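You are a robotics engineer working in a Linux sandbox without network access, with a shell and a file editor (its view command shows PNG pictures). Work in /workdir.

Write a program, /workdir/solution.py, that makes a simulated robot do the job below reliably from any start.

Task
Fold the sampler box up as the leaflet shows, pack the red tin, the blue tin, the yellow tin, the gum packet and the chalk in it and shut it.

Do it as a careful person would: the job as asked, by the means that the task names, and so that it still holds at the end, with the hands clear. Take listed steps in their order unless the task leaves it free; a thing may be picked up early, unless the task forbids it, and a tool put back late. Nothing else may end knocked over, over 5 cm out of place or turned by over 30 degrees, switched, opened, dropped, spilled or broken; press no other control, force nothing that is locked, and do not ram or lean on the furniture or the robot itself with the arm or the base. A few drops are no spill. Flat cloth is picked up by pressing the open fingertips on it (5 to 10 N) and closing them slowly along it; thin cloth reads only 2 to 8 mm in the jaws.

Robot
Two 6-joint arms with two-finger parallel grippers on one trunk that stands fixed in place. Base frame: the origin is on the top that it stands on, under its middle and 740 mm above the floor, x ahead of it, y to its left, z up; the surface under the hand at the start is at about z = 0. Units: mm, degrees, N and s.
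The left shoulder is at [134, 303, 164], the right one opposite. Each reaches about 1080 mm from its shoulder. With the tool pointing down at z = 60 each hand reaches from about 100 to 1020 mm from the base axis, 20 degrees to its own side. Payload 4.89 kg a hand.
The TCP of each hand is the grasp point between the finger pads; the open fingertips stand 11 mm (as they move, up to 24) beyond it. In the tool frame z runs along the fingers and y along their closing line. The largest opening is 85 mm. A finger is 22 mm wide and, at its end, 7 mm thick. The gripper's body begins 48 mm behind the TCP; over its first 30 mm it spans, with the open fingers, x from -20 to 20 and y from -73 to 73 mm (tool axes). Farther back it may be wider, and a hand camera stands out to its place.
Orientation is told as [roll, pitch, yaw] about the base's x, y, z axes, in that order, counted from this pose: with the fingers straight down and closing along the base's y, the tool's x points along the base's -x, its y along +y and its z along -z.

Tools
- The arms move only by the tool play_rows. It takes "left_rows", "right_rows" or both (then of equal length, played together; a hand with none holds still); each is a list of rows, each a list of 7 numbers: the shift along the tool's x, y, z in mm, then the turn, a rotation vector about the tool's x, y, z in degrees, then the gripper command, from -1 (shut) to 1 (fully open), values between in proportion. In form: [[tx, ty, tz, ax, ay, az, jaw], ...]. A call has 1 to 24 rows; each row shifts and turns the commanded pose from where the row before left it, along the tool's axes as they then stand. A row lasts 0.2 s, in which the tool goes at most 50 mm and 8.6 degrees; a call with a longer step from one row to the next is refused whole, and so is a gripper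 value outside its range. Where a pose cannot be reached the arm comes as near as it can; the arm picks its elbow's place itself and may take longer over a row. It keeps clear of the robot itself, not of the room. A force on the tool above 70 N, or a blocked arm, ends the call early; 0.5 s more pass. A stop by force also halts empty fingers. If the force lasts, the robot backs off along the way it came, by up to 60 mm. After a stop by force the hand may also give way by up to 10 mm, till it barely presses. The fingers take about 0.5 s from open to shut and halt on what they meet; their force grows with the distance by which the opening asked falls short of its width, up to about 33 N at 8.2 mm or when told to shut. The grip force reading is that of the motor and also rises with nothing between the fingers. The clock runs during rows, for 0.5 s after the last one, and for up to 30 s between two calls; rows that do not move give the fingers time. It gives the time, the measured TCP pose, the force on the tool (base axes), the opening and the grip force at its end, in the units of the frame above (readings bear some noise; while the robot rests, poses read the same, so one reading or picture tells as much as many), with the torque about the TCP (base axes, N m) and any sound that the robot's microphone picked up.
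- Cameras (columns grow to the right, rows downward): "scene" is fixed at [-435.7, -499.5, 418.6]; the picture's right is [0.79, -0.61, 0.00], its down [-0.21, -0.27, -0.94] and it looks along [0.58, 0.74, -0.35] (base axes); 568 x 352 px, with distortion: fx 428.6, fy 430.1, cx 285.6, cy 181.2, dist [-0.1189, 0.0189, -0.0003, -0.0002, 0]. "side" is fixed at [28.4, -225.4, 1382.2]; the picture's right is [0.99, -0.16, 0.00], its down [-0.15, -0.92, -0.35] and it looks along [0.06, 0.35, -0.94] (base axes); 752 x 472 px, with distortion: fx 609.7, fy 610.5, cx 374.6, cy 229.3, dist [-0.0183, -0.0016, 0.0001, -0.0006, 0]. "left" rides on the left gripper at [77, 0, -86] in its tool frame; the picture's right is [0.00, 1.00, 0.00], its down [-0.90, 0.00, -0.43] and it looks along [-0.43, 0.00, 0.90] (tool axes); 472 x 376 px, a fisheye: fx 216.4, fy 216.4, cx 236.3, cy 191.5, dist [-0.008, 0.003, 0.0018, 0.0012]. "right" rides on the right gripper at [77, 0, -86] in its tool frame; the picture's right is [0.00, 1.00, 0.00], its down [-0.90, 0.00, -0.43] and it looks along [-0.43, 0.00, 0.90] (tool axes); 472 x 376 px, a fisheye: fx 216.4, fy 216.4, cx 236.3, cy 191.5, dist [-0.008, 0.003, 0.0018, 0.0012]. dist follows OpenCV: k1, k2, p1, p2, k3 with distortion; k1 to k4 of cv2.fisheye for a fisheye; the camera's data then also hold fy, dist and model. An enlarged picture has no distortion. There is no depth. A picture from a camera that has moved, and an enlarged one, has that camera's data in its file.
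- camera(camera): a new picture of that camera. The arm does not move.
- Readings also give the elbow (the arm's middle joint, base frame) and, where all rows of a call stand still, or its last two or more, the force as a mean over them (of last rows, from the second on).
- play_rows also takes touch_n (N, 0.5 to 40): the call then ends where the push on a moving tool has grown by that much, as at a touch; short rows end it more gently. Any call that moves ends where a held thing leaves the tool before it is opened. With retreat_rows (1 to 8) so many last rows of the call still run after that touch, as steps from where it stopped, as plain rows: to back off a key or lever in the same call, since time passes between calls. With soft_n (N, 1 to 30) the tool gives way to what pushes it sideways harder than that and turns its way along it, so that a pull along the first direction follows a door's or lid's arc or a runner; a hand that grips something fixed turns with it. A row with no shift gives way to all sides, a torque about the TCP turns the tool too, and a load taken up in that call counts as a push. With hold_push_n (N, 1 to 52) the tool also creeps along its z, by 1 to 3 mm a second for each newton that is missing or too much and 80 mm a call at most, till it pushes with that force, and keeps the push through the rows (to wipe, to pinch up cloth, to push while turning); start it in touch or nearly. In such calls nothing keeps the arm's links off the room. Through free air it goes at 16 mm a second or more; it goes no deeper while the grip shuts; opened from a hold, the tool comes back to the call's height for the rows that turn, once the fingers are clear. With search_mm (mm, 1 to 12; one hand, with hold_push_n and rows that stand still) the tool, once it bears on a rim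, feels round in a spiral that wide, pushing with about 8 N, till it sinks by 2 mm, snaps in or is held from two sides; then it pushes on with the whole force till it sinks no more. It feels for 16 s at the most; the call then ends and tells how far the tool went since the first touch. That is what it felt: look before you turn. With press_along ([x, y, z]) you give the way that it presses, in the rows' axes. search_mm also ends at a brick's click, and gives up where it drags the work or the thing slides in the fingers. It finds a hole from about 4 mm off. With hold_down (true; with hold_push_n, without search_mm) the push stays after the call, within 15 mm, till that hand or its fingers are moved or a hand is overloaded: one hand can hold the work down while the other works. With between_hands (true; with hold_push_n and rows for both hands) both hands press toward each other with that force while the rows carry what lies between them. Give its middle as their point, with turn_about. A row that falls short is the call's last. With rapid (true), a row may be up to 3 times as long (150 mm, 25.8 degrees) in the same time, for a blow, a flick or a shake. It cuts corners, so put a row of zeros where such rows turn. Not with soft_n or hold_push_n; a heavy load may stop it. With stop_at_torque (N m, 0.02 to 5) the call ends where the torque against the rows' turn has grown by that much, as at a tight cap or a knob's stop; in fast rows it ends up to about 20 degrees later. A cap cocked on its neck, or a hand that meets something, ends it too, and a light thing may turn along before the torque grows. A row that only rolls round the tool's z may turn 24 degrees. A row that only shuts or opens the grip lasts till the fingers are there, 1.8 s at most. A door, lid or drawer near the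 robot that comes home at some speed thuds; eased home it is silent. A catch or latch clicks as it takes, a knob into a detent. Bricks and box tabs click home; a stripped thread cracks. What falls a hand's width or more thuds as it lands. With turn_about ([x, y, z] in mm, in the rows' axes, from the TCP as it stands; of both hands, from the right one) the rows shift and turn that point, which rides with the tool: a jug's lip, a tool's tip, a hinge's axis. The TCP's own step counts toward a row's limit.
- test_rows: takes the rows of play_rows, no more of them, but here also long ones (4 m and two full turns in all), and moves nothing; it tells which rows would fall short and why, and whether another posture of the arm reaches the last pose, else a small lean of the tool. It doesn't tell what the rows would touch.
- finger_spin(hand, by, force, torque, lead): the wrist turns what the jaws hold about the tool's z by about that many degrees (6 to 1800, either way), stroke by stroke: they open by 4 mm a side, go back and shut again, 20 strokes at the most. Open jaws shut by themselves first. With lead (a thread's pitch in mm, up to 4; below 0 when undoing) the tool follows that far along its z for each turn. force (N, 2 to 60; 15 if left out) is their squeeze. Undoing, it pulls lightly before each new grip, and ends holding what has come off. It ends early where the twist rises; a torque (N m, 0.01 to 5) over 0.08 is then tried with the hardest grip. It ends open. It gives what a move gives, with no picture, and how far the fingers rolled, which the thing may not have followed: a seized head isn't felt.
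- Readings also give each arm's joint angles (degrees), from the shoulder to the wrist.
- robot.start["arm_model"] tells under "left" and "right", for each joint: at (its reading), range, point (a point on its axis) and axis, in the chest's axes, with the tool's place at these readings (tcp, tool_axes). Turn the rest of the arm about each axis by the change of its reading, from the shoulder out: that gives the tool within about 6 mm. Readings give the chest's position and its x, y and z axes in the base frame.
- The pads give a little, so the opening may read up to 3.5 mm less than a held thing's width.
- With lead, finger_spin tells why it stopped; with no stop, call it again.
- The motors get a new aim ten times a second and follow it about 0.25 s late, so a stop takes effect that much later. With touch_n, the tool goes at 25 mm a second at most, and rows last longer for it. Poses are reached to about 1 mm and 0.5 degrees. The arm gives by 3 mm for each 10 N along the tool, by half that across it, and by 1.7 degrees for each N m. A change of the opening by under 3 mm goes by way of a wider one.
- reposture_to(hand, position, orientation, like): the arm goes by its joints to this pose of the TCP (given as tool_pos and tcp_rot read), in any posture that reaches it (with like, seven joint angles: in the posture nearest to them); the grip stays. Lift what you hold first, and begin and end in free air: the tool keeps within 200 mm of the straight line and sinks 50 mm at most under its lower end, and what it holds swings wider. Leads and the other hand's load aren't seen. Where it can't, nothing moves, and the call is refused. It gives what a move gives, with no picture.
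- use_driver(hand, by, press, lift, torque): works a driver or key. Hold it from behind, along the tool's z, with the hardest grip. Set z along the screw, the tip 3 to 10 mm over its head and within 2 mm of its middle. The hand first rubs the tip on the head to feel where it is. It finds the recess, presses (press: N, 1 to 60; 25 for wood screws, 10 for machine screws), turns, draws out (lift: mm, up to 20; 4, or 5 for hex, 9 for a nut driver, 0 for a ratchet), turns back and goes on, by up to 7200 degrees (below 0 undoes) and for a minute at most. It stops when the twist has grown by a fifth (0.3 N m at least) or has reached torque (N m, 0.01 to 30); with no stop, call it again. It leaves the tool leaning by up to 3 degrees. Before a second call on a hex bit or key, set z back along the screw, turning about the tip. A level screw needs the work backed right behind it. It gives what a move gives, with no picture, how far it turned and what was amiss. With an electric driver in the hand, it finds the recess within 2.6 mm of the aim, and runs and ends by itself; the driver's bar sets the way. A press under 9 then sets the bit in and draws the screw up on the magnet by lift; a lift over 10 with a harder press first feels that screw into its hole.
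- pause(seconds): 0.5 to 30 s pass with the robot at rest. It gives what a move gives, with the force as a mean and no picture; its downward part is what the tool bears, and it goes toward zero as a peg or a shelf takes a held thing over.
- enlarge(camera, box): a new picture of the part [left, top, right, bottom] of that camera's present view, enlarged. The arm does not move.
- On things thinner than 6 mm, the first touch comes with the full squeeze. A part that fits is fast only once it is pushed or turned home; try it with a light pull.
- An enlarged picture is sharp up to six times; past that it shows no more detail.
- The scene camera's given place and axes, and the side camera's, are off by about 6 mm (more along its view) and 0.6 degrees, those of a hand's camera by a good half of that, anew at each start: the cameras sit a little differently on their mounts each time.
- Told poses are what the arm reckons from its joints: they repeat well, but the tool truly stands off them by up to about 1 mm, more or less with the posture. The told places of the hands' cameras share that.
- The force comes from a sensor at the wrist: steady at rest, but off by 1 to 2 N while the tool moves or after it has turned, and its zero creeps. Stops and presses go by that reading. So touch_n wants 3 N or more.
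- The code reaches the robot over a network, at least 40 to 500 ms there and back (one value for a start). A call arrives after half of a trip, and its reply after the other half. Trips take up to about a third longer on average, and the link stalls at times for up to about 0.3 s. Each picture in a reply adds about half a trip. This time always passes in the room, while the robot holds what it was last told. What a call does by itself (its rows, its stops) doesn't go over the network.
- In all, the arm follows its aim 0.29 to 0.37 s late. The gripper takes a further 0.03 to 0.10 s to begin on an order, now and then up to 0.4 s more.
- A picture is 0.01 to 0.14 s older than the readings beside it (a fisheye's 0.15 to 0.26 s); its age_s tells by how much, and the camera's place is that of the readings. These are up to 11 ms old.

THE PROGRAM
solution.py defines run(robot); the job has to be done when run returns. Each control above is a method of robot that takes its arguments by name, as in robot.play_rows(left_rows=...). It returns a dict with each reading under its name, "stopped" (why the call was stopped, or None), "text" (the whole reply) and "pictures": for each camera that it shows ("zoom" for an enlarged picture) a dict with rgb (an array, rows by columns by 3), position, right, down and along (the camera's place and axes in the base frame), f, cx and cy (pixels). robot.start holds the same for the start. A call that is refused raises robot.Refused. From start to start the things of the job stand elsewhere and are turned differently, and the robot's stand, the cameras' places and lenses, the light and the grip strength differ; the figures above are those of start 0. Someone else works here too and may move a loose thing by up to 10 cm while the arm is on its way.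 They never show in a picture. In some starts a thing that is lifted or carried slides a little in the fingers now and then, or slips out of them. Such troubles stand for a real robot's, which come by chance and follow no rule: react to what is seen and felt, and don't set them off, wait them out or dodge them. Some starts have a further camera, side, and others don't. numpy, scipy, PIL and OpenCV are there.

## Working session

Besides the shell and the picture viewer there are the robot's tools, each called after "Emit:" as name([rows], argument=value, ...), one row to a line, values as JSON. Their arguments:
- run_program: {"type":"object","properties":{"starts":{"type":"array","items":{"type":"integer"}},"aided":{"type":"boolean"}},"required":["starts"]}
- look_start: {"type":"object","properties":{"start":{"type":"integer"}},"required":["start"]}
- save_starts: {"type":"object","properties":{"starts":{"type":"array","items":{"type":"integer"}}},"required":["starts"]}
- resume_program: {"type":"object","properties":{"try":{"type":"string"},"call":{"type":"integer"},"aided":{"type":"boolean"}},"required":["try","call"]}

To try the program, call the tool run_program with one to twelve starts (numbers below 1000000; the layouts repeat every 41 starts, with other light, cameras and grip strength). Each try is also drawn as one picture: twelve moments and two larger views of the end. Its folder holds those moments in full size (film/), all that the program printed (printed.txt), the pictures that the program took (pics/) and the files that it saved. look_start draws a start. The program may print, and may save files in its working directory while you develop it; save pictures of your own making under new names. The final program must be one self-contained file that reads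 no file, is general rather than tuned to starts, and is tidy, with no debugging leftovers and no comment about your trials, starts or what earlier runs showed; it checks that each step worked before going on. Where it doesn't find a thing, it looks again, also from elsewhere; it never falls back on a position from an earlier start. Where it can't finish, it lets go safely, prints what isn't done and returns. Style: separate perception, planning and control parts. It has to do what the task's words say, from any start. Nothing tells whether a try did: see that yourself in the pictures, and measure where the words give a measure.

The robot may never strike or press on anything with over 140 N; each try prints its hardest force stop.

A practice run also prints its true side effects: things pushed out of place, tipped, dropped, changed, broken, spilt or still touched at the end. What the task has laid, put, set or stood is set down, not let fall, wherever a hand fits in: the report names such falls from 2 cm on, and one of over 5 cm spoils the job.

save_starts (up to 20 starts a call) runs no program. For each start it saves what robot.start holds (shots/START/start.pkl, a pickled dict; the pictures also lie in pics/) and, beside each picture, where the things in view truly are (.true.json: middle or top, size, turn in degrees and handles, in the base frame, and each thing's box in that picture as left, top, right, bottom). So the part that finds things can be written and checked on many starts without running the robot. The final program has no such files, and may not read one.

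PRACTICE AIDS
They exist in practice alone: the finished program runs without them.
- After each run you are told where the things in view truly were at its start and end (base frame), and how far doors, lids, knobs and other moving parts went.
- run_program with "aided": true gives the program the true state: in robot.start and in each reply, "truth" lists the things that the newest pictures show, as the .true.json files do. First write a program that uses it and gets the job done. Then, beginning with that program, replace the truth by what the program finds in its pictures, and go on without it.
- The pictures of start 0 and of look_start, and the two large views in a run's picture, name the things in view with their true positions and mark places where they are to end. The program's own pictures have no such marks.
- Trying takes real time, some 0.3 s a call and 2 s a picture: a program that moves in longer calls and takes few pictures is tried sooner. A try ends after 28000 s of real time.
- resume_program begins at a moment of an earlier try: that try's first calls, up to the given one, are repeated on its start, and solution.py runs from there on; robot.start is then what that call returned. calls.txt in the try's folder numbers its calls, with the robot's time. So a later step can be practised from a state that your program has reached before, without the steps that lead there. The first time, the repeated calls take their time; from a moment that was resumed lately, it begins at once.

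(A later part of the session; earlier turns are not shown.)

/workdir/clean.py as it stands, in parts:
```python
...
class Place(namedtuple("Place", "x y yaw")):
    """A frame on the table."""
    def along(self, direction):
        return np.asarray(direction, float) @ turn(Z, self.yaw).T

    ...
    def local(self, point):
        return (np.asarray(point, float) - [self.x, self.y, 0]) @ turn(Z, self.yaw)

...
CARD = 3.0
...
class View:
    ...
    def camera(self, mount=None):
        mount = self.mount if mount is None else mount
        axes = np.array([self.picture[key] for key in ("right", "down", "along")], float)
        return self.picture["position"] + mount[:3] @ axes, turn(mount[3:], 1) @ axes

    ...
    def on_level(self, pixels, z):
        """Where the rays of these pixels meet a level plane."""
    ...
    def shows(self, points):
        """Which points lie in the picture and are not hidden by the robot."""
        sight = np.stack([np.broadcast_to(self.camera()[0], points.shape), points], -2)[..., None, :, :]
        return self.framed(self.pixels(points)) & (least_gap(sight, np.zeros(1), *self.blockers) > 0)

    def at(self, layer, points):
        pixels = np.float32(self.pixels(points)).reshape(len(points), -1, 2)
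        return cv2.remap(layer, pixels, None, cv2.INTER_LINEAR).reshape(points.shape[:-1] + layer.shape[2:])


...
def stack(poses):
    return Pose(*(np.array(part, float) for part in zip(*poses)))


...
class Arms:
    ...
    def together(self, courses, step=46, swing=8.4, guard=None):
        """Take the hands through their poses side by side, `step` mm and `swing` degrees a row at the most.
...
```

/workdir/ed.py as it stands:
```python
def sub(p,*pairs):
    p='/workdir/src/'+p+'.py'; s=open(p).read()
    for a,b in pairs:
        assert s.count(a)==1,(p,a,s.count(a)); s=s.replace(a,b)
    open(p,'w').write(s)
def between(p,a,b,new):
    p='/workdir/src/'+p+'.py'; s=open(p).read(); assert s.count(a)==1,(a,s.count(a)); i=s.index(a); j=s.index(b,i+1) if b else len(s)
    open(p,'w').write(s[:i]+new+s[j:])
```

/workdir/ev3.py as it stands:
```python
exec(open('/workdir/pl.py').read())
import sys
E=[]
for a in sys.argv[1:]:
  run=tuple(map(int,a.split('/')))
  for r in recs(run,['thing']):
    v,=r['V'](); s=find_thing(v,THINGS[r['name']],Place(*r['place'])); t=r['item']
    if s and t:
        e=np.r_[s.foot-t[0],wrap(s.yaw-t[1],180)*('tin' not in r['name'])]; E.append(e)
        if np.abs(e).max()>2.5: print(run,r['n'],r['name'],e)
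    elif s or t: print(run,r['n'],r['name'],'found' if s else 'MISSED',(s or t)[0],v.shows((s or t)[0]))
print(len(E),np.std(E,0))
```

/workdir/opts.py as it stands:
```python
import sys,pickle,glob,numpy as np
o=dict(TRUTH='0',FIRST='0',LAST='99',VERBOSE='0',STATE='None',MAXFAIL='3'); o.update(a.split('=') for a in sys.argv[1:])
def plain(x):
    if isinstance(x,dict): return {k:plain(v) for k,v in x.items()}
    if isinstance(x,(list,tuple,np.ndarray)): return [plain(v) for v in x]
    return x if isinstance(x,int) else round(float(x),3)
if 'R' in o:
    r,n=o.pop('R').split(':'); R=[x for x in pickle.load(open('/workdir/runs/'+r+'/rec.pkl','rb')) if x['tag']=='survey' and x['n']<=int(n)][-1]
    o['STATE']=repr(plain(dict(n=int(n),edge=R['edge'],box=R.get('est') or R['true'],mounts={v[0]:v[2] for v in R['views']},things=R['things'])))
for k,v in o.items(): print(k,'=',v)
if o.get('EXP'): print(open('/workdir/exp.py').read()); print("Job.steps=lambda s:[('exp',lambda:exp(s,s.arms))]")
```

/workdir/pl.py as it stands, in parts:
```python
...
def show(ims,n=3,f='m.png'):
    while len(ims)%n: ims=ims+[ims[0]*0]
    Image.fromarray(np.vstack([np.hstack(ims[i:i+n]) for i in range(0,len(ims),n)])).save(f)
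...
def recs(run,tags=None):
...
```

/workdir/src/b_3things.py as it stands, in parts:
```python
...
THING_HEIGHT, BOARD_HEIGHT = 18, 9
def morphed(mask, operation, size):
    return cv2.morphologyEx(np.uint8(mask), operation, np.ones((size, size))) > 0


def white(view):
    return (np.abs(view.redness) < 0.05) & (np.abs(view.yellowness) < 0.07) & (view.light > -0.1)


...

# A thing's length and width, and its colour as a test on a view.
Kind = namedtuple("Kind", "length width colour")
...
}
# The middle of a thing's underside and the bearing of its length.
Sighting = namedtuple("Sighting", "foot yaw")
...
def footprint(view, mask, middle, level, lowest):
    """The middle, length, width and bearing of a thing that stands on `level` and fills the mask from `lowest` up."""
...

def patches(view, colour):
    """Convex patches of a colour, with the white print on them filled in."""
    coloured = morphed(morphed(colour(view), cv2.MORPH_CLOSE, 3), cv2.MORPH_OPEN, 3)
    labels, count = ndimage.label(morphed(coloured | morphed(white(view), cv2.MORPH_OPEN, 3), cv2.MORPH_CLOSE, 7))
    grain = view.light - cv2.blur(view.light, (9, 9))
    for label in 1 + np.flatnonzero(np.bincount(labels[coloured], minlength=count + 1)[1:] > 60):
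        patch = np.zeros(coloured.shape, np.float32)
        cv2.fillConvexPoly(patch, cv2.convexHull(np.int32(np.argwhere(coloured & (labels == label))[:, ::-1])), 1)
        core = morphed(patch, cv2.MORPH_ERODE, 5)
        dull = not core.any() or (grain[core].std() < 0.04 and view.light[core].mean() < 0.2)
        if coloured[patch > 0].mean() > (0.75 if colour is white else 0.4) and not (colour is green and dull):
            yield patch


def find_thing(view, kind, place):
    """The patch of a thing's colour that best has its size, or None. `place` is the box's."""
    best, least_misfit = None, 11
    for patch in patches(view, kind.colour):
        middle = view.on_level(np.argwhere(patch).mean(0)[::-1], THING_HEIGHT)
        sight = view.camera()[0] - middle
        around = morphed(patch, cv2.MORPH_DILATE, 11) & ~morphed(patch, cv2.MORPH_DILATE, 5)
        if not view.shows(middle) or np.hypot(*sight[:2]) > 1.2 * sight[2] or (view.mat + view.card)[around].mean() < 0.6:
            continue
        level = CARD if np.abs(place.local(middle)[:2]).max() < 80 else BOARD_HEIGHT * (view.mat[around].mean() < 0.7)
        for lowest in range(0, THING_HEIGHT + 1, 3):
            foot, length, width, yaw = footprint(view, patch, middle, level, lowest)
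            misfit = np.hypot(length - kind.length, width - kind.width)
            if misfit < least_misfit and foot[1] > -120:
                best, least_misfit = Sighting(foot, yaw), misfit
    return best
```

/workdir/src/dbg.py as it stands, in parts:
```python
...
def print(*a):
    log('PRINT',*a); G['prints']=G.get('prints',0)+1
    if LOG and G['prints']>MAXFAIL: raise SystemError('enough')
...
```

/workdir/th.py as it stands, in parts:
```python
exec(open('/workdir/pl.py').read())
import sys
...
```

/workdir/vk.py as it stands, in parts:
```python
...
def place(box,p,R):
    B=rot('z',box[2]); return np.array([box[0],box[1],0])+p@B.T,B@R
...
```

```bash
cd /workdir && cat src/c_plan.py src/dbg.py mk.sh L.sh
```

```text
# ----------------------------------------------------------------------------
# Planning: the arms as capsules, and ways through free air
# ----------------------------------------------------------------------------

SHOULDER = {"left": np.array([60.0, 420, 164]), "right": np.array([60.0, -420, 164])}
MIRROR = {"left": -1, "right": 1}
JOINT_RANGE = np.array([[-170, 170], [-95, 112], [2, 159], [-66, 273], [15, 165], [-175, 175]])
MM_PER_DEGREE = np.array([3, 3, 7, 3, 3, 2])
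# Foot, shoulder, upper arm, elbow, forearm, three wrist links, knuckles, two fingers, camera.
LINK_RADIUS = np.array([85, 85, 80, 55, 38, 40, 40, 40, 18, 13, 13, 20.0])
MAST = np.array([[[0, 0, 0], [0, 0, 40]], [[-85, 0, 85], [45, 0, 85]], [[0, 0, 90], [-220, 0, 1000]]], float)
MAST_RADIUS = np.array([55, 27, 21.0])
# Where the hands wait: clear of each other, with both cameras on the work.
STANDBY = {"left": tip_at([-130, 230, 235], tool_axes(270)), "right": tip_at([180, 170, 235], tool_axes(90))}
ASIDE = {"left": tip_at([-250, 230, 235], tool_axes(270, 15, 180)), "right": tip_at([280, 60, 260], tool_axes(90))}


def stack(poses):
    return Pose(*(np.array(part, float) for part in zip(*poses)))


def joints(hand, pose):
    """Inverse kinematics (elbow up) of one pose or of a stack of poses."""
    side, z = MIRROR[hand], pose.R[..., 2]
    wrist = pose.p - 242 * z - SHOULDER[hand]
    swing = np.arctan2(wrist[..., 1], wrist[..., 0])
    swing = swing - side * np.arcsin(np.minimum(134 / np.hypot(wrist[..., 0], wrist[..., 1]), 1))
    out = np.stack([np.cos(swing), np.sin(swing), 0 * swing], -1)
    pitch = np.arctan2(dot(z, out), z[..., 2]) - np.pi / 2
    stub = out * np.sin(pitch)[..., None] + Z * np.cos(pitch)[..., None]
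    far, high = dot(wrist - 100 * stub, out), (wrist - 100 * stub)[..., 2]
    elbow = np.arccos(np.clip((far ** 2 + high ** 2 - 425 ** 2 - 392 ** 2) / (2 * 425 * 392), -1, 1))
    lift = np.arctan2(far, high) - np.arctan2(392 * np.sin(elbow), 425 + 392 * np.cos(elbow))
    bend = np.arccos(np.clip(side * dot(z, np.cross(Z, out)), -1, 1))
    roll = side * np.arctan2(dot(pose.R[..., 0], np.cross(stub, z)), -dot(pose.R[..., 0], stub))
    q = wrap(np.degrees(np.stack([side * swing, lift, elbow, lift + elbow + np.pi / 2 - pitch, bend, roll], -1)))
    q[..., 3] = wrap(q[..., 3] - 103) + 103
    return q


def links(hand, q, gap=0):
    """Forward kinematics: the tool's pose and the end points of the links' capsules."""
    side, origin = MIRROR[hand], SHOULDER[hand]
    swing, lift, elbow, nod, bend, roll = np.radians(np.moveaxis(q, -1, 0))[..., None]
    out = X * np.cos(swing) + side * Y * np.sin(swing)
    across = side * np.cross(Z, out)
    upper, fore, stub, ahead = (out * np.sin(a) + Z * np.cos(a) for a in
                                (lift, lift + elbow, lift + elbow - nod + np.pi / 2, lift + elbow - nod + np.pi))
    shoulder, knee = origin + 138 * across, origin + 7 * across + 425 * upper
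    wrist1 = knee + 392 * fore
    wrist2 = wrist1 + 127 * across
    wrist3 = wrist2 + 100 * stub
    z = across * np.cos(bend) + ahead * np.sin(bend)
    x = np.cross(stub, z) * np.sin(side * roll) - stub * np.cos(roll)
    y = np.cross(z, x)
    tcp, half = wrist3 + 242 * z, np.asarray(gap)[..., None] / 2
    ends = [(origin - 130 * Z + 0 * x, origin + 20 * Z + 0 * x), (shoulder - 100 * across, shoulder + 20 * across),
            (shoulder, shoulder + 400 * upper), (knee + 20 * across, knee + 140 * across), (knee + 10 * fore, wrist1),
            (wrist1 - 20 * across, wrist1 + 120 * across), (wrist2 - 20 * stub, wrist3), (wrist3 - 20 * z, tcp - 100 * z),
            (tcp - (48 + 0.15 * half) * y - 66 * z, tcp + (48 + 0.15 * half) * y - 66 * z),
            (tcp + (half + 14) * y - 24 * z, tcp + (half + 3) * y + 12 * z),
            (tcp - (half + 14) * y - 24 * z, tcp - (half + 3) * y + 12 * z),
            (tcp + 40 * x - 115 * z, tcp + 82 * x - 98 * z)]
    return Pose(tcp, np.stack([x, y, z], -1), gap), np.stack([np.stack(pair, -2) for pair in ends], -3)


def between_arms(first, second):
    return least_gap(first, LINK_RADIUS, second, LINK_RADIUS)


def leeway(hand, q, gap=0):
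    """How far one arm is from its joints' ends, itself, the mast and the table; and its capsules."""
    body, r = links(hand, q, gap)[1], LINK_RADIUS
    bulk = [5, 6, 7, 11]
    margins = [
        (np.minimum(q - JOINT_RANGE[:, 0], JOINT_RANGE[:, 1] - q) * MM_PER_DEGREE).min(-1),
        least_gap(body[..., :3, :, :], r[:3], body[..., 5:, :, :], r[5:]),
        least_gap(body[..., 4:5, :, :], r[4:5], body[..., 8:, :, :], r[8:]),
        least_gap(body[..., 2:, :, :], r[2:], MAST, MAST_RADIUS),
        (body[..., 2].min(-1) - r)[..., bulk].min(-1),
    ]
    return np.min(margins, 0), body


def free_way(hand, start, goal, other, apart, hurdles=None):
    """Poses that take a hand from start to goal clear of everything, or None."""
    other_body = links(OTHER[hand], joints(OTHER[hand], other), other.gap)[1]
    gap = max(start.gap, goal.gap)

    def room(q):
        margin, body = leeway(hand, q, gap)
        margin = np.minimum(margin, between_arms(body, other_body))
        x, y, z = np.moveaxis(body[..., 4:, :, :], -1, 0)
        over_things = z + 28 - np.where((y > -110) & ((y < 480) | (x > 240)), 65, 170)
        off_leaflet = np.maximum(0.82 * (345 + 0.7 * z - x), z - 265)
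        margin = np.minimum(margin, (np.minimum(over_things, off_leaflet).min(-1) - LINK_RADIUS[4:]).min(-1))
        if hurdles is not None:
            margin = np.minimum(margin, least_gap(body[..., 4:, :, :], LINK_RADIUS[4:], hurdles, np.zeros(len(hurdles))))
        return margin

    ends = joints(hand, stack([start, goal]))
    at_ends = room(ends)
    if between_arms(links(hand, ends[1], goal.gap)[1], other_body) < apart:
        return None

    def passable(q):
        near = np.abs(q[:, None] - ends).max(-1)
        return room(q) >= np.minimum(clearance, (at_ends - 4 + 0.4 * near).min(-1))

    def line(a, b, stride):
        return np.linspace(a, b, int(np.abs(b - a).max() / stride) + 2)

    chance = np.random.RandomState(0)
    for count, clearance in ((0, 28), (40, 45), (80, 40), (160, 28)):
        spread = np.array([25, 15, 20, 25, 25, 30]) * chance.uniform(0.1, 0.6 + count / 100, (count, 1))
        vias = ends[0] + chance.rand(count, 1) * (ends[1] - ends[0]) + chance.randn(count, 6) * spread
        nodes = np.vstack([ends, vias[passable(vias)]]) if count else ends
        length = np.linalg.norm((nodes[:, None] - nodes) * [2, 2, 2, 1, 1, 0.7], axis=-1)
        queue, reached = [(0, 0, [0])], set()
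        while queue:
            _, gone, way = heapq.heappop(queue)
            if way[-1] in reached or (len(way) > 1 and not passable(line(*nodes[way[-2:]], 2.5)).all()):
                continue
            if way[-1] == 1:
                q = np.vstack([line(nodes[a], nodes[b], 0.5)[1:] for a, b in zip(way, way[1:])])
                return thinned(start, links(hand, q, goal.gap)[0]) + [goal]
            reached.add(way[-1])
            for node in set(range(len(nodes))) - reached:
                farther = gone + length[way[-1], node]
                heapq.heappush(queue, (farther + 1.5 * length[node, 1], farther, way + [node]))
    return None


def thinned(start, dense):
    """Of a dense stack of poses, those that lie about one row apart."""
    kept = [start]
    for p, axes in zip(dense.p, dense.R):
        if np.linalg.norm(p - kept[-1].p) > 34 or np.trace(kept[-1].R.T @ axes) < 1 + 2 * cos(6.8):
            kept.append(Pose(p, axes, dense.gap))
    return kept[1:]


def roomiest(place, hand, strokes, holds=None):
    """Choose among strokes of one hand, and holds of the other, given in the box's frame.

    Earlier ones are preferred while they have ample room. Gives the room and the indices.
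    """
    ample = 35
    work = stack([stack([s[i] for i in np.linspace(0, len(s) - 1, 7).astype(int)]) for s in strokes])
    work_room, work_body = leeway(hand, joints(hand, place.pose(work)), work.gap)
    work_room = np.minimum(work_room.min(1), ample)
    if holds is None:
        return work_room.max(), work_room.argmax(), None
    hold = stack([stack(h) for h in holds])
    hold_room, hold_body = leeway(OTHER[hand], joints(OTHER[hand], place.pose(hold)), hold.gap)
    hold_room = np.minimum(hold_room.min(1), ample)
    best, promise = (-np.inf, 0, 0), work_room.copy()
    for _ in range(10):
        i = promise.argmax()
        rivals = np.flatnonzero(hold_room > best[0])
        if work_room[i] <= best[0] or not len(rivals):
            break
        room = between_arms(work_body[i][:, None], hold_body[rivals, -1][None]).min(0)
        room = np.minimum(np.minimum(room, hold_room[rivals]), work_room[i])
        if room.max() > best[0]:
            best = (room.max(), i, rivals[room.argmax()])
            promise = np.minimum(work_room, between_arms(work_body, hold_body[best[2], -1]).min(1))
        work_room[i] = -np.inf
        promise[work_room <= best[0]] = -np.inf
    return best


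def clear_of_walls(box, hand, holds):
    """Those holds in which the hand does not lean on a panel that stands."""
    standing = [name for name, ring in corners(box.angles).items() if ring[:, 2].max() > 15]
    if not standing:
        return holds
    walls = box.place.point(skeleton(box.angles, standing))
    body = links(hand, joints(hand, box.place.pose(stack([hold[-1] for hold in holds]))))[1]
    room = least_gap(body[:, 7:], LINK_RADIUS[7:], walls, np.zeros(len(walls)))
    return [hold for hold, margin in zip(holds, room) if margin >= min(10, room.max())]


def best_alone(strokes):
    """The roomiest of some strokes of the right hand, given in the base frame, while the left one is aside."""
    room, i, _ = roomiest(Place(0, 0, 0), "right", strokes, [[ASIDE["left"]]])
    if room < -10:
        raise Trouble("the arm cannot get there")
    return strokes[i]


def box_room(spots, points, things):
    """For the box at each spot: how far its points are from the left arm's foot, the mast and the things' board.

    Card that lies flat slides under the robot's feet.
    """
    raised = spots[:, None] + points[points[:, 2] > CARD]
    along = MAST[:, 1] - MAST[:, 0]
    offset = raised[..., None, :] - MAST[:, 0]
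    offset -= along * np.clip(dot(offset, along) / dot(along, along), 0, 1)[..., None]
    room = np.minimum((np.linalg.norm(offset, axis=-1) - MAST_RADIUS).min(-1),
                      np.linalg.norm((raised - SHOULDER["left"])[..., :2], axis=-1) - 108).min(-1)
    row = np.array(sorted(things, key=lambda foot: foot[1]))
    for middle in [*row, *(row[1:] + row[:-1]) / 2]:
        room = np.minimum(room, np.linalg.norm((spots[:, None] + points - middle)[..., :2], axis=-1).min(-1) - 46)
    return room


def panel_points(angles):
    edges = skeleton(angles, PANELS)
    return np.unique(np.linspace(edges[:, 0], edges[:, 1], 4, endpoint=False).reshape(-1, 3).round(), axis=0)


SPOTS = np.stack(np.meshgrid(np.arange(-70, 126, 5.0), np.arange(130, 256, 5.0), 0), -1).reshape(-1, 3)


def box_route(box, goal, things):
    """Places through which the box slides and turns to `goal`, with as much room as may be."""
    points = panel_points(box.angles)
    yaws = np.linspace(box.place.yaw, goal.yaw, max(int(abs(goal.yaw - box.place.yaw) / 3), 8))[1:-1]
    stride = ((SPOTS[:, None] - SPOTS) ** 2).sum(-1)
    cost, came_from = ((SPOTS - box.place.point([0, 0, 0])) ** 2).sum(-1), []
    for yaw in yaws:
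        cost = cost + 25 * np.maximum(12 - box_room(SPOTS, Place(0, 0, yaw).along(points), things), 0) ** 2
        if yaw != yaws[-1]:
            came_from.append((cost + stride).argmin(1))
            cost = (cost + stride).min(1)
    way = [(cost + ((SPOTS - goal.point([0, 0, 0])) ** 2).sum(-1)).argmin()]
    for earlier in came_from[::-1]:
        way.insert(0, earlier[way[0]])
    return [Place(*SPOTS[i, :2], yaw) for i, yaw in zip(way, yaws)] + [goal]


def place_for_first_side(place, edge, things):
    """The nearest place, at the blank's own turn, where its first side and the finger that lifts it have room."""
    sweep = np.vstack([panel_points({("side", 1): angle}) for angle in (15, 50, 90, 120, 148)] + [[[160, 0, 5]]])
    room = np.minimum(box_room(SPOTS, place.along(sweep), things), SPOTS[:, 0] - edge - 30)
    way = np.linalg.norm(SPOTS - place.point([0, 0, 0]), axis=-1)
    worth = np.minimum(room, 14) - 0.02 * way - 0.1 * np.maximum(SPOTS[:, 0] - 50, 0)
    return Place(*SPOTS[worth.argmax(), :2], place.yaw)


def place_for_front(edge, things):
    """With the front toward the things, as far out as leaves room for a finger between it and their board."""
    places = [Place(max(x, edge + 98), 188, -96) for x in range(26, 7, -2)]
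    roomy = (place for place in places if box_room(place.point([[0, 0, 0]]), place.along([[0, 211, 5]]), things)[0] > 1)
    return next(roomy, places[-1])


def risen(pose):
    """Straight above a pose, and higher than the leaflet."""
    return shifted(pose, max(345 - pose.p[2], 1) * Z)


def viewpoints(hand, target):
    """Poses from which a hand's camera sees the target from several sides and heights."""
    toward = {"left": 200, "right": 0}[hand]
    poses = [tip_at(target + out * bearing(toward) + height * Z, tool_axes(toward + yaw, lean, toward))
             for yaw, height, out, lean in ((0, 220, 90, 20), (45, 115, 60, 25), (110, 125, 50, 20), (180, 220, 40, 15))]
    return [pose for pose in poses if leeway(hand, joints(hand, pose))[0] > 20]


def lookouts(spots, place):
    """Poses of the right hand from which to look at some spots, then all over the table and into the box."""
    spots = list(spots) + [(300, y, 0) for y in (200, 400, 550, 30)] + [place.point([0, 0, 0]), (200, 350, 0), (200, 50, 0)]
    for spot in spots:
        poses = [tip_at(np.array([min(spot[0], 300), spot[1] - 30 - 4 * lean, 170]), tool_axes(90, lean, 270), WIDEST)
                 for lean in (0, 15, 30, 42)]
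        yield poses[np.argmax(np.minimum(leeway("right", joints("right", stack(poses)), WIDEST)[0], 30))]




# ---- debugging harness
import builtins, time, pickle, traceback
np.set_printoptions(suppress=True,precision=1,linewidth=200)
LOG=[]; REC=[]; G={'shown':{}}
def log(*a):
    if LOG: builtins.print(G['spy'].n,*a,file=open('log.txt','a'))
    else: builtins.print(G['spy'].n,*a)
def print(*a):
    log('PRINT',*a); G['prints']=G.get('prints',0)+1
    if LOG and G['prints']>MAXFAIL: raise SystemError('enough')
KEY={'front wall':'front','wall top':'top','inner wall':'inner','back wall':'back','lid':'lid','lid flap':'flap'}
for w_,s_ in(('left',1),('right',-1)): KEY.update({w_+' side':('side',s_),w_+' lid wing':('wing',s_),w_+' front ear':('ear',s_,1),w_+' back ear':('ear',s_,-1)})
def short(k): return k if isinstance(k,str) else k[0][0]+''.join('+-'[i<0] for i in k[1:])
class Spy:
    def __init__(s,r): s.r=r; s.start=r.start; s.Refused=r.Refused; s.A={}; s.n=0; s.T={}; s.items=[]; s.place=None; s.note(r.start); s.box()
    def note(s,r):
        for t in r.get('truth') or []:
            n=t['name']
            if n=='sampler box': s.T['base']=t
            elif n[12:] in KEY: s.T[KEY[n[12:]]]=t; s.A[KEY[n[12:]]]=t['now']
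            elif n in('tin','chalk','gum packet'): s.items.append(t)
    def box(s):
        if 'base' in s.T: t=s.T['base']; s.place=Place(*t['centre'][:2],wrap(t['yaw']-180)); s.tilt=t['tilt']
        if s.place is None: return None
        F=frames(s.A); K=[k for k in s.T if k!='base' and (isinstance(k,str) or k[0]=='side')]
        L=[F[PANELS[k].parent][0]@[*PANELS[k].hinge,1.5]+F[PANELS[k].parent][1] for k in K]; W=[s.T[k]['pivot'] for k in K]
        if 'base' in s.T: L.append([0,0,1.5]); W.append(s.T['base']['centre'])
        if len(L)>1: s.place=Place(*optimize.least_squares(lambda x:np.r_[(Place(*x).point(L)-W)[:,:2].ravel(),(x[2]-s.place.yaw)*('base' in s.T)],s.place).x)
        return Box(s.place,{k:v for k,v in s.A.items() if abs(v)>2})
    def __getattr__(s,k):
        def f(**kw):
            r=getattr(s.r,k)(**kw); s.n+=1; s.last=r
            if k=='camera': s.note(r); r['pictures'][kw['camera']]['n']=s.n
            elif k=='play_rows':
                s.T={}; s.items=[]
                if (r.get('stopped') and kw.get('touch_n')!=5 and 'left the tool' not in r['stopped']) or r.get('heard'): log('  !!',str(r.get('stopped'))[:70],r.get('heard'),*[np.array(r[h+'_ft_force']) for h in HANDS if h+'_rows' in kw])
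            return r
        return f
def record(tag,views,**kw):
    REC.append(dict(tag=tag,n=G['spy'].n,views=[(v.hand,v.picture.get('n'),v.mount,v.blockers) for v in views],**{k:(tuple(v[0]),v[1]) if isinstance(v,Box) else v for k,v in kw.items()}))
def diff(est,true):
    if est is None: return 'NONE'
    if true is None: return diff(est,est).split('|')[0]
    new={k:v for k,v in true.angles.items() if abs(v-G.setdefault('shown',{}).get(k,0))>2.5}; G['shown'].update(new)
    bad={k:est.angles.get(k,0)-true.angles.get(k,0) for k in PANELS if k in G['spy'].T}
    return f"{np.array(true.place)} "+' '.join(f'{short(k)}={v:.0f}' for k,v in new.items())+f" | err {np.array(est.place)-true.place} "+' '.join(f'{short(k)}:{v:.0f}' for k,v in bad.items() if abs(v)>3)
_relocate=relocate
def relocate(box,views,edge,ranges):
    true=G['spy'].box(); t=time.process_time(); j=G['job']
    record('survey',views,prior=box,edge=edge,ranges=ranges,true=true,things={k:tuple(v) for k,v in j.things.items()})
    if TRUTH: log('S',diff(box,true)); return Box(true.place,{**{k:0 for k in box.angles},**true.angles})
    try: est=_relocate(box,views,edge,ranges)
    except Trouble: log('S LOST',diff(box,true)); raise
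    REC[-1]['est']=(tuple(est.place),est.angles); log('S',diff(est,true),f'{time.process_time()-t:.0f}s'); return est
def hook(cls,name):
    def deco(f):
        old=getattr(cls,name); setattr(cls,name,lambda *a,**k:f(old,*a,**k))
    return deco
@hook(Eyes,'look')
def _(old,s,*a): G['views']=old(s,*a); return G['views']
@hook(Job,'__init__')
def _(old,s,robot):
    old(s,robot); G['job']=s
    if STATE:
        s.edge=STATE['edge']; s.box=Box(Place(*STATE['box'][0]),STATE['box'][1]); s.believe(); s.eyes.mounts={h:np.array(m) for h,m in STATE['mounts'].items()}
        s.things={k:Sighting(np.array(v[0]),v[1]) for k,v in STATE['things'].items()}; s.slots=slots_for(s.things); robot.n=STATE["n"]; robot.A=dict(s.box.angles); robot.place=s.box.place
        if s.box.angles.get('inner',0)>80: s.arms.sounds='click'
@hook(Job,'steps')
def _(old,s):
    def w(n,f): return n,lambda:(log('STEP',n,'t=%.0f'%s.arms.reading['clock']),f())
    return [w(*x) for x in old(s)[FIRST:LAST]]
@hook(Job,'glance')
def _(old,s):
    try: old(s)
    except Trouble:
        log('  GLANCE says moved',G['spy'].box() and round(G['spy'].place.offset(s.box.place)))
        if not TRUTH: raise
    finally: true=G['spy'].box(); record('glance',G['views'],prior=s.box,true=true)
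    if TRUTH and true.place.offset(s.box.place)>8: raise Trouble('truth: moved')
@hook(Job,'find_blank')
def _(old,s):
    V=[]; look=s.eyes.look; s.eyes.look=lambda *a:(lambda v:(V.extend(v),v)[1])(look(*a))
    try: old(s)
    finally: del s.eyes.look; true=G['spy'].box(); record('blank',V,true=true)
    log('BLANK',diff(s.box,true),'edge',s.edge,*s.eyes.mounts.values())
    if TRUTH: s.box=true
_find=find_thing
def find_thing(view,kind,place):
    r=_find(view,kind,place); name=[k for k in THINGS if THINGS[k] is kind][0]; C=[t for t in G['spy'].items if t['name'] in name]
    ring=np.array([15*bearing(a)+9*Z for a in range(0,360,20)]); true=None
    for t in C:
        if 'tin' not in name or view.at(np.float32(kind.colour(view)),ring+t['centre']).mean()>.25: true=Sighting(np.array([*t['centre'][:2],t['foot_top_z'][0]],float),t['yaw'])
    record('thing',[view],name=name,place=tuple(place),item=true and tuple(true),found=r and tuple(r),prior=G['job'].box)
    if r and true:
        e=np.r_[r.foot-true.foot,wrap(r.yaw-true.yaw,180)*('tin' not in name)]
        if np.abs(e).max()>4 and not TRUTH: log('  thing',name,r.foot,'err',e)
    return true if TRUTH else r
@hook(Arms,'press')
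def _(old,s,hand,d,n,reach):
    p=s.aim[hand].p; r=old(s,hand,d,n,reach)
    if VERBOSE or (not r and n>2): log('   press',hand[0],n,'went %.1f'%np.linalg.norm(s.aim[hand].p-p),'F',s.force(hand),r)
    return r
@hook(Arms,'together')
def _(old,s,courses,*a,**k):
    try: old(s,courses,*a,**k)
    except Trouble as t:
        if 'not reached' in str(t):
            log('  SHORT',*courses,G['spy'].last['text'][:260].replace('\n',' '))
            for h in HANDS: log('     q',h,s.reading[h+'_joint angles'],joints(h,s.measured(h)))
        raise
_route=box_route
def box_route(box,goal,things):
    R=_route(box,goal,things); P=panel_points(box.angles); m=[box_room(p.point([[0,0,0]]),p.along(P),things)[0] for p in R]; i=np.argmin(m)
    if m[i]<3 or VERBOSE: log('   route room %.0f at'%m[i],np.array(R[i]),'x',min(p.x for p in R),max(p.x for p in R))
    return R
_roomiest=roomiest
def roomiest(*a):
    r=_roomiest(*a)
    if r[0]<18: log('   room',a[1],round(r[0]))
    return r
def say(h,tag=''):
    arms=G['job'].arms; place=G['job'].box.place; m=arms.measured(h); B=turn(Z,place.yaw)
    log('  ',tag,h[0],'tip',place.local(m.p+m.R[:,2]*tip_reach(m.gap)),'err',(m.p-arms.aim[h].p)@B,'F',arms.force(h)@B,'gap',m.gap)
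def tru(cams=HANDS):
    for c in cams: G['spy'].camera(camera=c)
    b=G['spy'].box(); log('  T',diff(b,b).split('|')[0])
_run=run
def run(robot):
    LOG.append(1); G['spy']=spy=Spy(robot); t=time.time()
    try: _run(spy)
    except SystemError: pass
    except Exception: log(traceback.format_exc()[-900:])
    log('END t=%.0f real %.0f'%(G['job'].arms.reading['clock'],time.time()-t)); pickle.dump(REC,open('rec.pkl','wb'))
#!/bin/sh
# mk.sh [TRUTH=1] [FIRST=n] [LAST=n] [VERBOSE=1] [R=run:call]
cd /workdir/src; cat a_geom.py b_*.py c_plan.py c_strokes.py d_ctrl.py e_job.py > ../clean.py
python3 ../opts.py "$@" > main.py; cat ../clean.py dbg.py main.py > ../solution.py
#!/bin/sh
# L.sh [n runs] [grep -v pattern]
for d in $(ls -d /workdir/runs/* | tail -${1:-1}); do echo "== $(basename $d)"; grep -v "${2:-^$}" $d/log.txt | cut -c1-170; done
```

```bash
cd /workdir && export OMP_NUM_THREADS=1 && cat > t.py <<'E'
exec(open('/workdir/pl.py').read())
ims=[]
for run in [(51,6),(51,9),(51,12),(51,34),(50,20),(50,26)]:
    R=[r for r in recs(run,['thing']) if r['name']=='chalk' and r['item']]
    for r in (R[0],R[-2] if run[0]==51 else R[-1]):
        v,=r['V'](); f,yaw=r['item']
        g=np.stack(np.meshgrid(np.arange(-50,50,.5),np.arange(-40,40,.5),0),-1)[:,:,0]
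        P=f+18*Z+Place(0,0,yaw).along(g)
        rgb=v.at(v.rgb,P)
        th=cv2.morphologyEx(v.light,cv2.MORPH_TOPHAT,np.ones((7,7)))
        ims+=[np.uint8(np.clip(rgb*1.3,0,255)),np.uint8(np.clip(v.at(th,P)*600,0,255))[...,None].repeat(3,-1)]
        print(run,r['n'],f,np.linalg.norm(v.camera()[0]-f).round())
show(ims,6)
E
python3 t.py
```

```text
(51, 6) 41 [274. 330.   9.] 345.0
(51, 6) 81 [346. 331.   0.] 197.0
(51, 9) 42 [304.  88.   9.] 253.0
(51, 9) 88 [377.  87.   0.] 197.0
(51, 12) 42 [281. 351.   9.] 369.0
(51, 12) 85 [354. 351.   0.] 207.0
(51, 34) 42 [324. 116.   9.] 250.0
(51, 34) 84 [398. 116.   0.] 195.0
(50, 20) 42 [297.  78.   9.] 263.0
(50, 20) 661 [ 68. 173.   3.] 278.0
(50, 26) 42 [321. 270.   9.] 307.0
(50, 26) 624 [ 78. 175.   3.] 269.0
```

View /workdir/m.png

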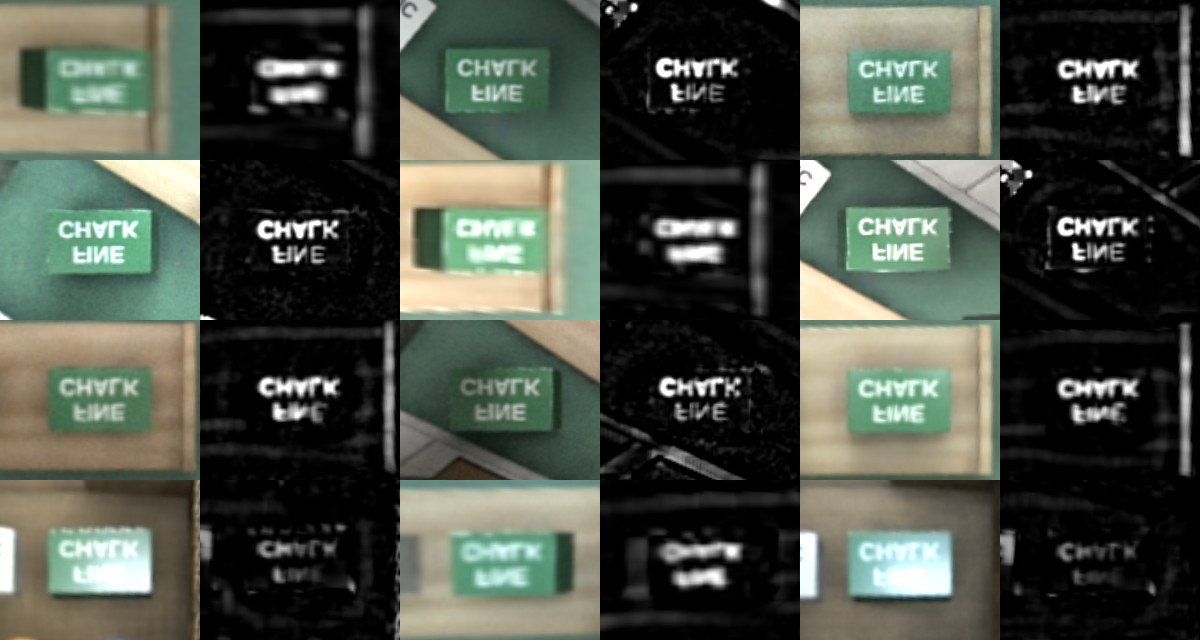

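```bash
cd /workdir && export OMP_NUM_THREADS=1 && cp src/b_3things.py /tmp/b3.bak && python3 - <<'E'
exec(open('ed.py').read())
f='src/b_3things.py'
sub(f,('''# A thing's length and width, and its colour''','''def lettering(view):
    """White print on green, run together."""
    ink = cv2.morphologyEx(view.light, cv2.MORPH_TOPHAT, np.ones((7, 7))) > 0.1
    ground = morphed(morphed(view.mat, cv2.MORPH_CLOSE, 9), cv2.MORPH_ERODE, 3)
    labels, count = ndimage.label(morphed(ink & ground, cv2.MORPH_CLOSE, 3))
    lines = morphed(labels > 0, cv2.MORPH_OPEN, 3)
    return morphed(np.isin(labels, labels[lines]), cv2.MORPH_CLOSE, 11)


# A thing's length and width, and its colour'''),
('''# The middle of a thing's underside''','''# The chalk has the mat's colour: there only its print shows.
CHALK_PRINT = Kind(41, 23, lettering)
# The middle of a thing's underside'''))
s=open(f).read(); i=s.index('def patches')
open(f,'w').write(s[:i]+'''def patches(view, colour):
    """Convex patches of a colour, with the white print on them filled in. Plain dull green is the mat."""
    coloured = morphed(morphed(colour(view), cv2.MORPH_CLOSE, 3), cv2.MORPH_OPEN, 3)
    labels, count = ndimage.label(morphed(coloured | morphed(white(view), cv2.MORPH_OPEN, 3), cv2.MORPH_CLOSE, 7))
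    telling = lettering(view) | (view.light > 0.35) if colour is green else coloured
    for label in 1 + np.flatnonzero(np.bincount(labels[coloured], minlength=count + 1)[1:] > 60):
        patch = np.zeros(coloured.shape, np.float32)
        cv2.fillConvexPoly(patch, cv2.convexHull(np.int32(np.argwhere(coloured & (labels == label))[:, ::-1])), 1)
        core = morphed(patch, cv2.MORPH_ERODE, 5)
        if core.any() and coloured[patch > 0].mean() > (0.75 if colour is white else 0.4) and telling[core].mean() > 0.25:
            yield patch


def best_patch(view, kind, place):
    """The patch of a thing's colour that best has its size, or None."""
    best, least_misfit = None, 7 if kind is CHALK_PRINT else 11
    for patch in patches(view, kind.colour):
        middle = view.on_level(np.argwhere(patch).mean(0)[::-1], THING_HEIGHT)
        sight = view.camera()[0] - middle
        rim = 21 if kind is CHALK_PRINT else 5
        around = morphed(patch, cv2.MORPH_DILATE, rim + 6) & ~morphed(patch, cv2.MORPH_DILATE, rim)
        if not view.shows(middle) or np.hypot(*sight[:2]) > 1.2 * sight[2] or (view.mat + view.card)[around].mean() < 0.6:
            continue
        level = CARD if np.abs(place.local(middle)[:2]).max() < 80 else BOARD_HEIGHT * (view.mat[around].mean() < 0.7)
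        for lowest in range(THING_HEIGHT * (kind is CHALK_PRINT), THING_HEIGHT + 1, 3):
            foot, length, width, yaw = footprint(view, patch, middle, level, lowest)
            misfit = np.hypot(length - kind.length, width - kind.width)
            if misfit < least_misfit and foot[1] > -120:
                best, least_misfit = Sighting(foot, yaw), misfit
    return best


def find_thing(view, kind, place):
    """Where the view shows a thing, or None. `place` is the box's."""
    return best_patch(view, kind, place) or (best_patch(view, CHALK_PRINT, place) if kind.colour is green else None)


''')
E
python3 ev3.py 51/6 51/9 51/12 51/34 50/20 50/26 50/37 50/11 & python3 ev2.py > d2.txt; wait; cat d2.txt
```

```text
(51, 6) 72 chalk MISSED [346. 331.   0.] True
(51, 6) 75 chalk MISSED [346. 331.   0.] True
(51, 6) 78 chalk MISSED [346. 331.   0.] True
(51, 6) 81 chalk MISSED [346. 331.   0.] True
(51, 6) 84 chalk MISSED [346. 331.   0.] True
(51, 9) 42 red tin MISSED [277. 387.   9.] True
(51, 9) 42 gum packet [ 1.3 -0.5  0.  -5. ]
(51, 9) 79 chalk MISSED [377.  87.   0.] True
(51, 9) 79 gum packet [-0.4  0.9  0.  -2.6]
(51, 9) 82 chalk MISSED [377.  87.   0.] True
(51, 9) 85 chalk MISSED [377.  87.   0.] False
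(51, 9) 85 gum packet [-1.9 10.5  0.  -2.8]
(51, 9) 88 chalk [-149.1  -15.7    9.    71. ]
(51, 9) 88 gum packet MISSED [371. 181.   0.] False
(51, 9) 91 chalk MISSED [377.  87.   0.] True
(51, 12) 76 chalk MISSED [354. 351.   0.] True
(51, 12) 79 chalk MISSED [354. 351.   0.] True
(51, 12) 82 chalk MISSED [354. 351.   0.] True
(51, 12) 85 chalk MISSED [354. 351.   0.] True
(51, 12) 88 chalk MISSED [354. 351.   0.] True
(51, 34) 42 red tin MISSED [307. 416.   9.] True
(51, 34) 42 blue tin [-0.5 -4.4  0.  -0. ]
(51, 34) 42 gum packet [-0.4 -1.6  0.  -3. ]
(51, 34) 42 chalk [ 0.2  0.3  0.  -3. ]
(51, 34) 75 chalk MISSED [398. 116.   0.] True
(51, 34) 75 gum packet MISSED [392. 208.   0.] False
(51, 34) 78 chalk MISSED [398. 116.   0.] True
(51, 34) 81 chalk MISSED [398. 116.   0.] False
(51, 34) 84 chalk MISSED [398. 116.   0.] True
(51, 34) 84 gum packet MISSED [392. 208.   0.] False
(51, 34) 87 chalk MISSED [398. 116.   0.] True
(50, 20) 42 yellow tin [ 0.6 -2.7  0.   0. ]
(50, 26) 42 blue tin MISSED [330. 500.   9.] True
(50, 26) 42 yellow tin MISSED [327. 430.   9.] True
(50, 26) 45 red tin [ 0.3 -3.   0.  -0. ]
(50, 26) 45 blue tin [ 2.5 -2.9  0.  -0. ]
(50, 26) 45 yellow tin [ 2.9 -2.7  0.  -0. ]
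(50, 26) 547 blue tin [ 2.8 -0.6  0.   0. ]
(50, 26) 621 chalk [ 1.6 -0.1  0.   3. ]
(50, 26) 624 red tin [ 2.9  1.3  0.  -0. ]
(50, 37) 42 red tin [ 1.2 -3.5  0.  -0. ]
(50, 37) 42 gum packet [-0.1 -3.2  0.   1.9]
(50, 37) 42 chalk MISSED [229. -60.   9.] False
(50, 37) 45 chalk MISSED [229. -60.   9.] False
(50, 37) 48 chalk MISSED [229. -60.   9.] False
(50, 37) 588 yellow tin [ 0.5 -2.9  0.  -0. ]
(50, 37) 610 gum packet [-0.4 -2.7  0.   0.1]
(50, 37) 632 gum packet [ 0.6 -2.5  0.   2. ]
(50, 11) 37 red tin MISSED [375. 493.   9.] True
(50, 11) 37 blue tin MISSED [364. 424.   9.] True
(50, 11) 37 gum packet [0.3 0.4 0.  3.1]
127 [13.3  2.1  0.8  6.4]
149
(0, 'l', 'red')
(6, 'l', 'cha', 'WRONG', [-39.0, -195.0, -9.0], 0.057)
(9, 'l', 'cha', 'WRONG', [-68.0, 694.0, -9.0], 0.032)
(12, 'l', 'yel', 'WRONG', [-2.0, -17.0, -9.0], 0.076)
(12, 'l', 'gum', 'WRONG', [-2.0, -18.0, -9.0], 0.095)
(12, 'l', 'cha', 'WRONG', [-2.0, -15.0, -9.0], 0.11)
(12, 'r', 'cha')
(34, 'l', 'cha', 'WRONG', [-58.0, 226.0, -9.0], 0.028)
(35, 'l', 'cha', 'WRONG', [-27.0, 497.0, -9.0], 0.019)
(35, 'r', 'cha')
red tin 45 [-0.2  0.1 13.2] [3.6 5.  2.5] [ -7.  -13.3   7.7]
blue tin 53 [-0.5 -0.3 11.4] [3.6 5.3 2.1] [ -7.7 -11.2   7.2]
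yellow tin 50 [ 0.2 -0.4  8.5] [3.6 5.7 1.5] [ -6.5 -13.5   4.5]
gum packet 53 [-0.9 -0.3  9. ] [3.7 4.8 2.5] [ -7.9 -12.5   1. ]
chalk 40 [-0.2  0.1  8.5] [4.2 4.2 3.6] [-7.8 -8.3  2.1]Traceback (most recent call last):
  File "<stdin>", line 3, in <module>
  File "<string>", line 2, in sub
FileNotFoundError: [Errno 2] No such file or directory: '/workdir/src/src/b_3things.py.py'
```

```bash
cd /workdir && export OMP_NUM_THREADS=1 && python3 - <<'E'
exec(open('ed.py').read())
f='src/b_3things.py'
sub('b_3things',('''# A thing's length and width, and its colour''','''def lettering(view):
    """White print on green, run together."""
    ink = cv2.morphologyEx(view.light, cv2.MORPH_TOPHAT, np.ones((7, 7))) > 0.1
    ground = morphed(morphed(view.mat, cv2.MORPH_CLOSE, 9), cv2.MORPH_ERODE, 3)
    labels, count = ndimage.label(morphed(ink & ground, cv2.MORPH_CLOSE, 3))
    lines = morphed(labels > 0, cv2.MORPH_OPEN, 3)
    return morphed(np.isin(labels, labels[lines]), cv2.MORPH_CLOSE, 11)


# A thing's length and width, and its colour'''),
('''# The middle of a thing's underside''','''# The chalk has the mat's colour: there only its print shows.
CHALK_PRINT = Kind(41, 23, lettering)
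# The middle of a thing's underside'''))
s=open(f).read(); i=s.index('def patches')
open(f,'w').write(s[:i]+'''def patches(view, colour):
    """Convex patches of a colour, with the white print on them filled in. Plain dull green is the mat."""
    coloured = morphed(morphed(colour(view), cv2.MORPH_CLOSE, 3), cv2.MORPH_OPEN, 3)
    labels, count = ndimage.label(morphed(coloured | morphed(white(view), cv2.MORPH_OPEN, 3), cv2.MORPH_CLOSE, 7))
    telling = lettering(view) | (view.light > 0.35) if colour is green else coloured
    for label in 1 + np.flatnonzero(np.bincount(labels[coloured], minlength=count + 1)[1:] > 60):
        patch = np.zeros(coloured.shape, np.float32)
        cv2.fillConvexPoly(patch, cv2.convexHull(np.int32(np.argwhere(coloured & (labels == label))[:, ::-1])), 1)
        core = morphed(patch, cv2.MORPH_ERODE, 5)
        if core.any() and coloured[patch > 0].mean() > (0.75 if colour is white else 0.4) and telling[core].mean() > 0.25:
            yield patch


def best_patch(view, kind, place):
    """The patch of a thing's colour that best has its size, or None."""
    best, least_misfit = None, 7 if kind is CHALK_PRINT else 11
    for patch in patches(view, kind.colour):
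        middle = view.on_level(np.argwhere(patch).mean(0)[::-1], THING_HEIGHT)
        sight = view.camera()[0] - middle
        rim = 21 if kind is CHALK_PRINT else 5
        around = morphed(patch, cv2.MORPH_DILATE, rim + 6) & ~morphed(patch, cv2.MORPH_DILATE, rim)
        if not view.shows(middle) or np.hypot(*sight[:2]) > 1.2 * sight[2] or (view.mat + view.card)[around].mean() < 0.6:
            continue
        level = CARD if np.abs(place.local(middle)[:2]).max() < 80 else BOARD_HEIGHT * (view.mat[around].mean() < 0.7)
        for lowest in range(THING_HEIGHT * (kind is CHALK_PRINT), THING_HEIGHT + 1, 3):
            foot, length, width, yaw = footprint(view, patch, middle, level, lowest)
            misfit = np.hypot(length - kind.length, width - kind.width)
            if misfit < least_misfit and foot[1] > -120:
                best, least_misfit = Sighting(foot, yaw), misfit
    return best


def find_thing(view, kind, place):
    """Where the view shows a thing, or None. `place` is the box's."""
    return best_patch(view, kind, place) or (best_patch(view, CHALK_PRINT, place) if kind.colour is green else None)


''')
E
python3 ev3.py 51/6 51/9 51/12 51/34 50/20 50/26 50/37 50/11 | grep -v 'tin\|gum' & python3 ev2.py > d2.txt; wait; grep cha d2.txt
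```

```text
(51, 6) 72 chalk MISSED [346. 331.   0.] True
(51, 6) 75 chalk MISSED [346. 331.   0.] True
(51, 6) 78 chalk [-2.3 -4.3  0.   7. ]
(51, 6) 84 chalk MISSED [346. 331.   0.] True
(51, 9) 79 chalk MISSED [377.  87.   0.] True
(51, 9) 82 chalk MISSED [377.  87.   0.] True
(51, 9) 85 chalk MISSED [377.  87.   0.] False
(51, 9) 91 chalk MISSED [377.  87.   0.] True
(51, 12) 76 chalk MISSED [354. 351.   0.] True
(51, 12) 79 chalk MISSED [354. 351.   0.] True
(51, 12) 82 chalk MISSED [354. 351.   0.] True
(51, 12) 88 chalk MISSED [354. 351.   0.] True
(51, 34) 42 chalk [ 0.2  0.3  0.  -3. ]
(51, 34) 75 chalk [-6.8 -6.2  9.  -6.9]
(51, 34) 78 chalk MISSED [398. 116.   0.] True
(51, 34) 81 chalk MISSED [398. 116.   0.] False
(51, 34) 87 chalk MISSED [398. 116.   0.] True
(50, 26) 621 chalk [ 1.6 -0.1  0.   3. ]
(50, 37) 42 chalk MISSED [229. -60.   9.] False
(50, 37) 45 chalk MISSED [229. -60.   9.] False
(50, 37) 48 chalk MISSED [229. -60.   9.] False
132 [1.1 1.6 0.8 1.4]
(12, 'l', 'cha', 'WRONG', [-2.0, -15.0, -9.0], 0.108)
(12, 'r', 'cha')
(35, 'r', 'cha')
chalk 42 [-0.1  0.2  8.5] [4.2 4.1 3.6] [-7.8 -8.3  2.1]
```

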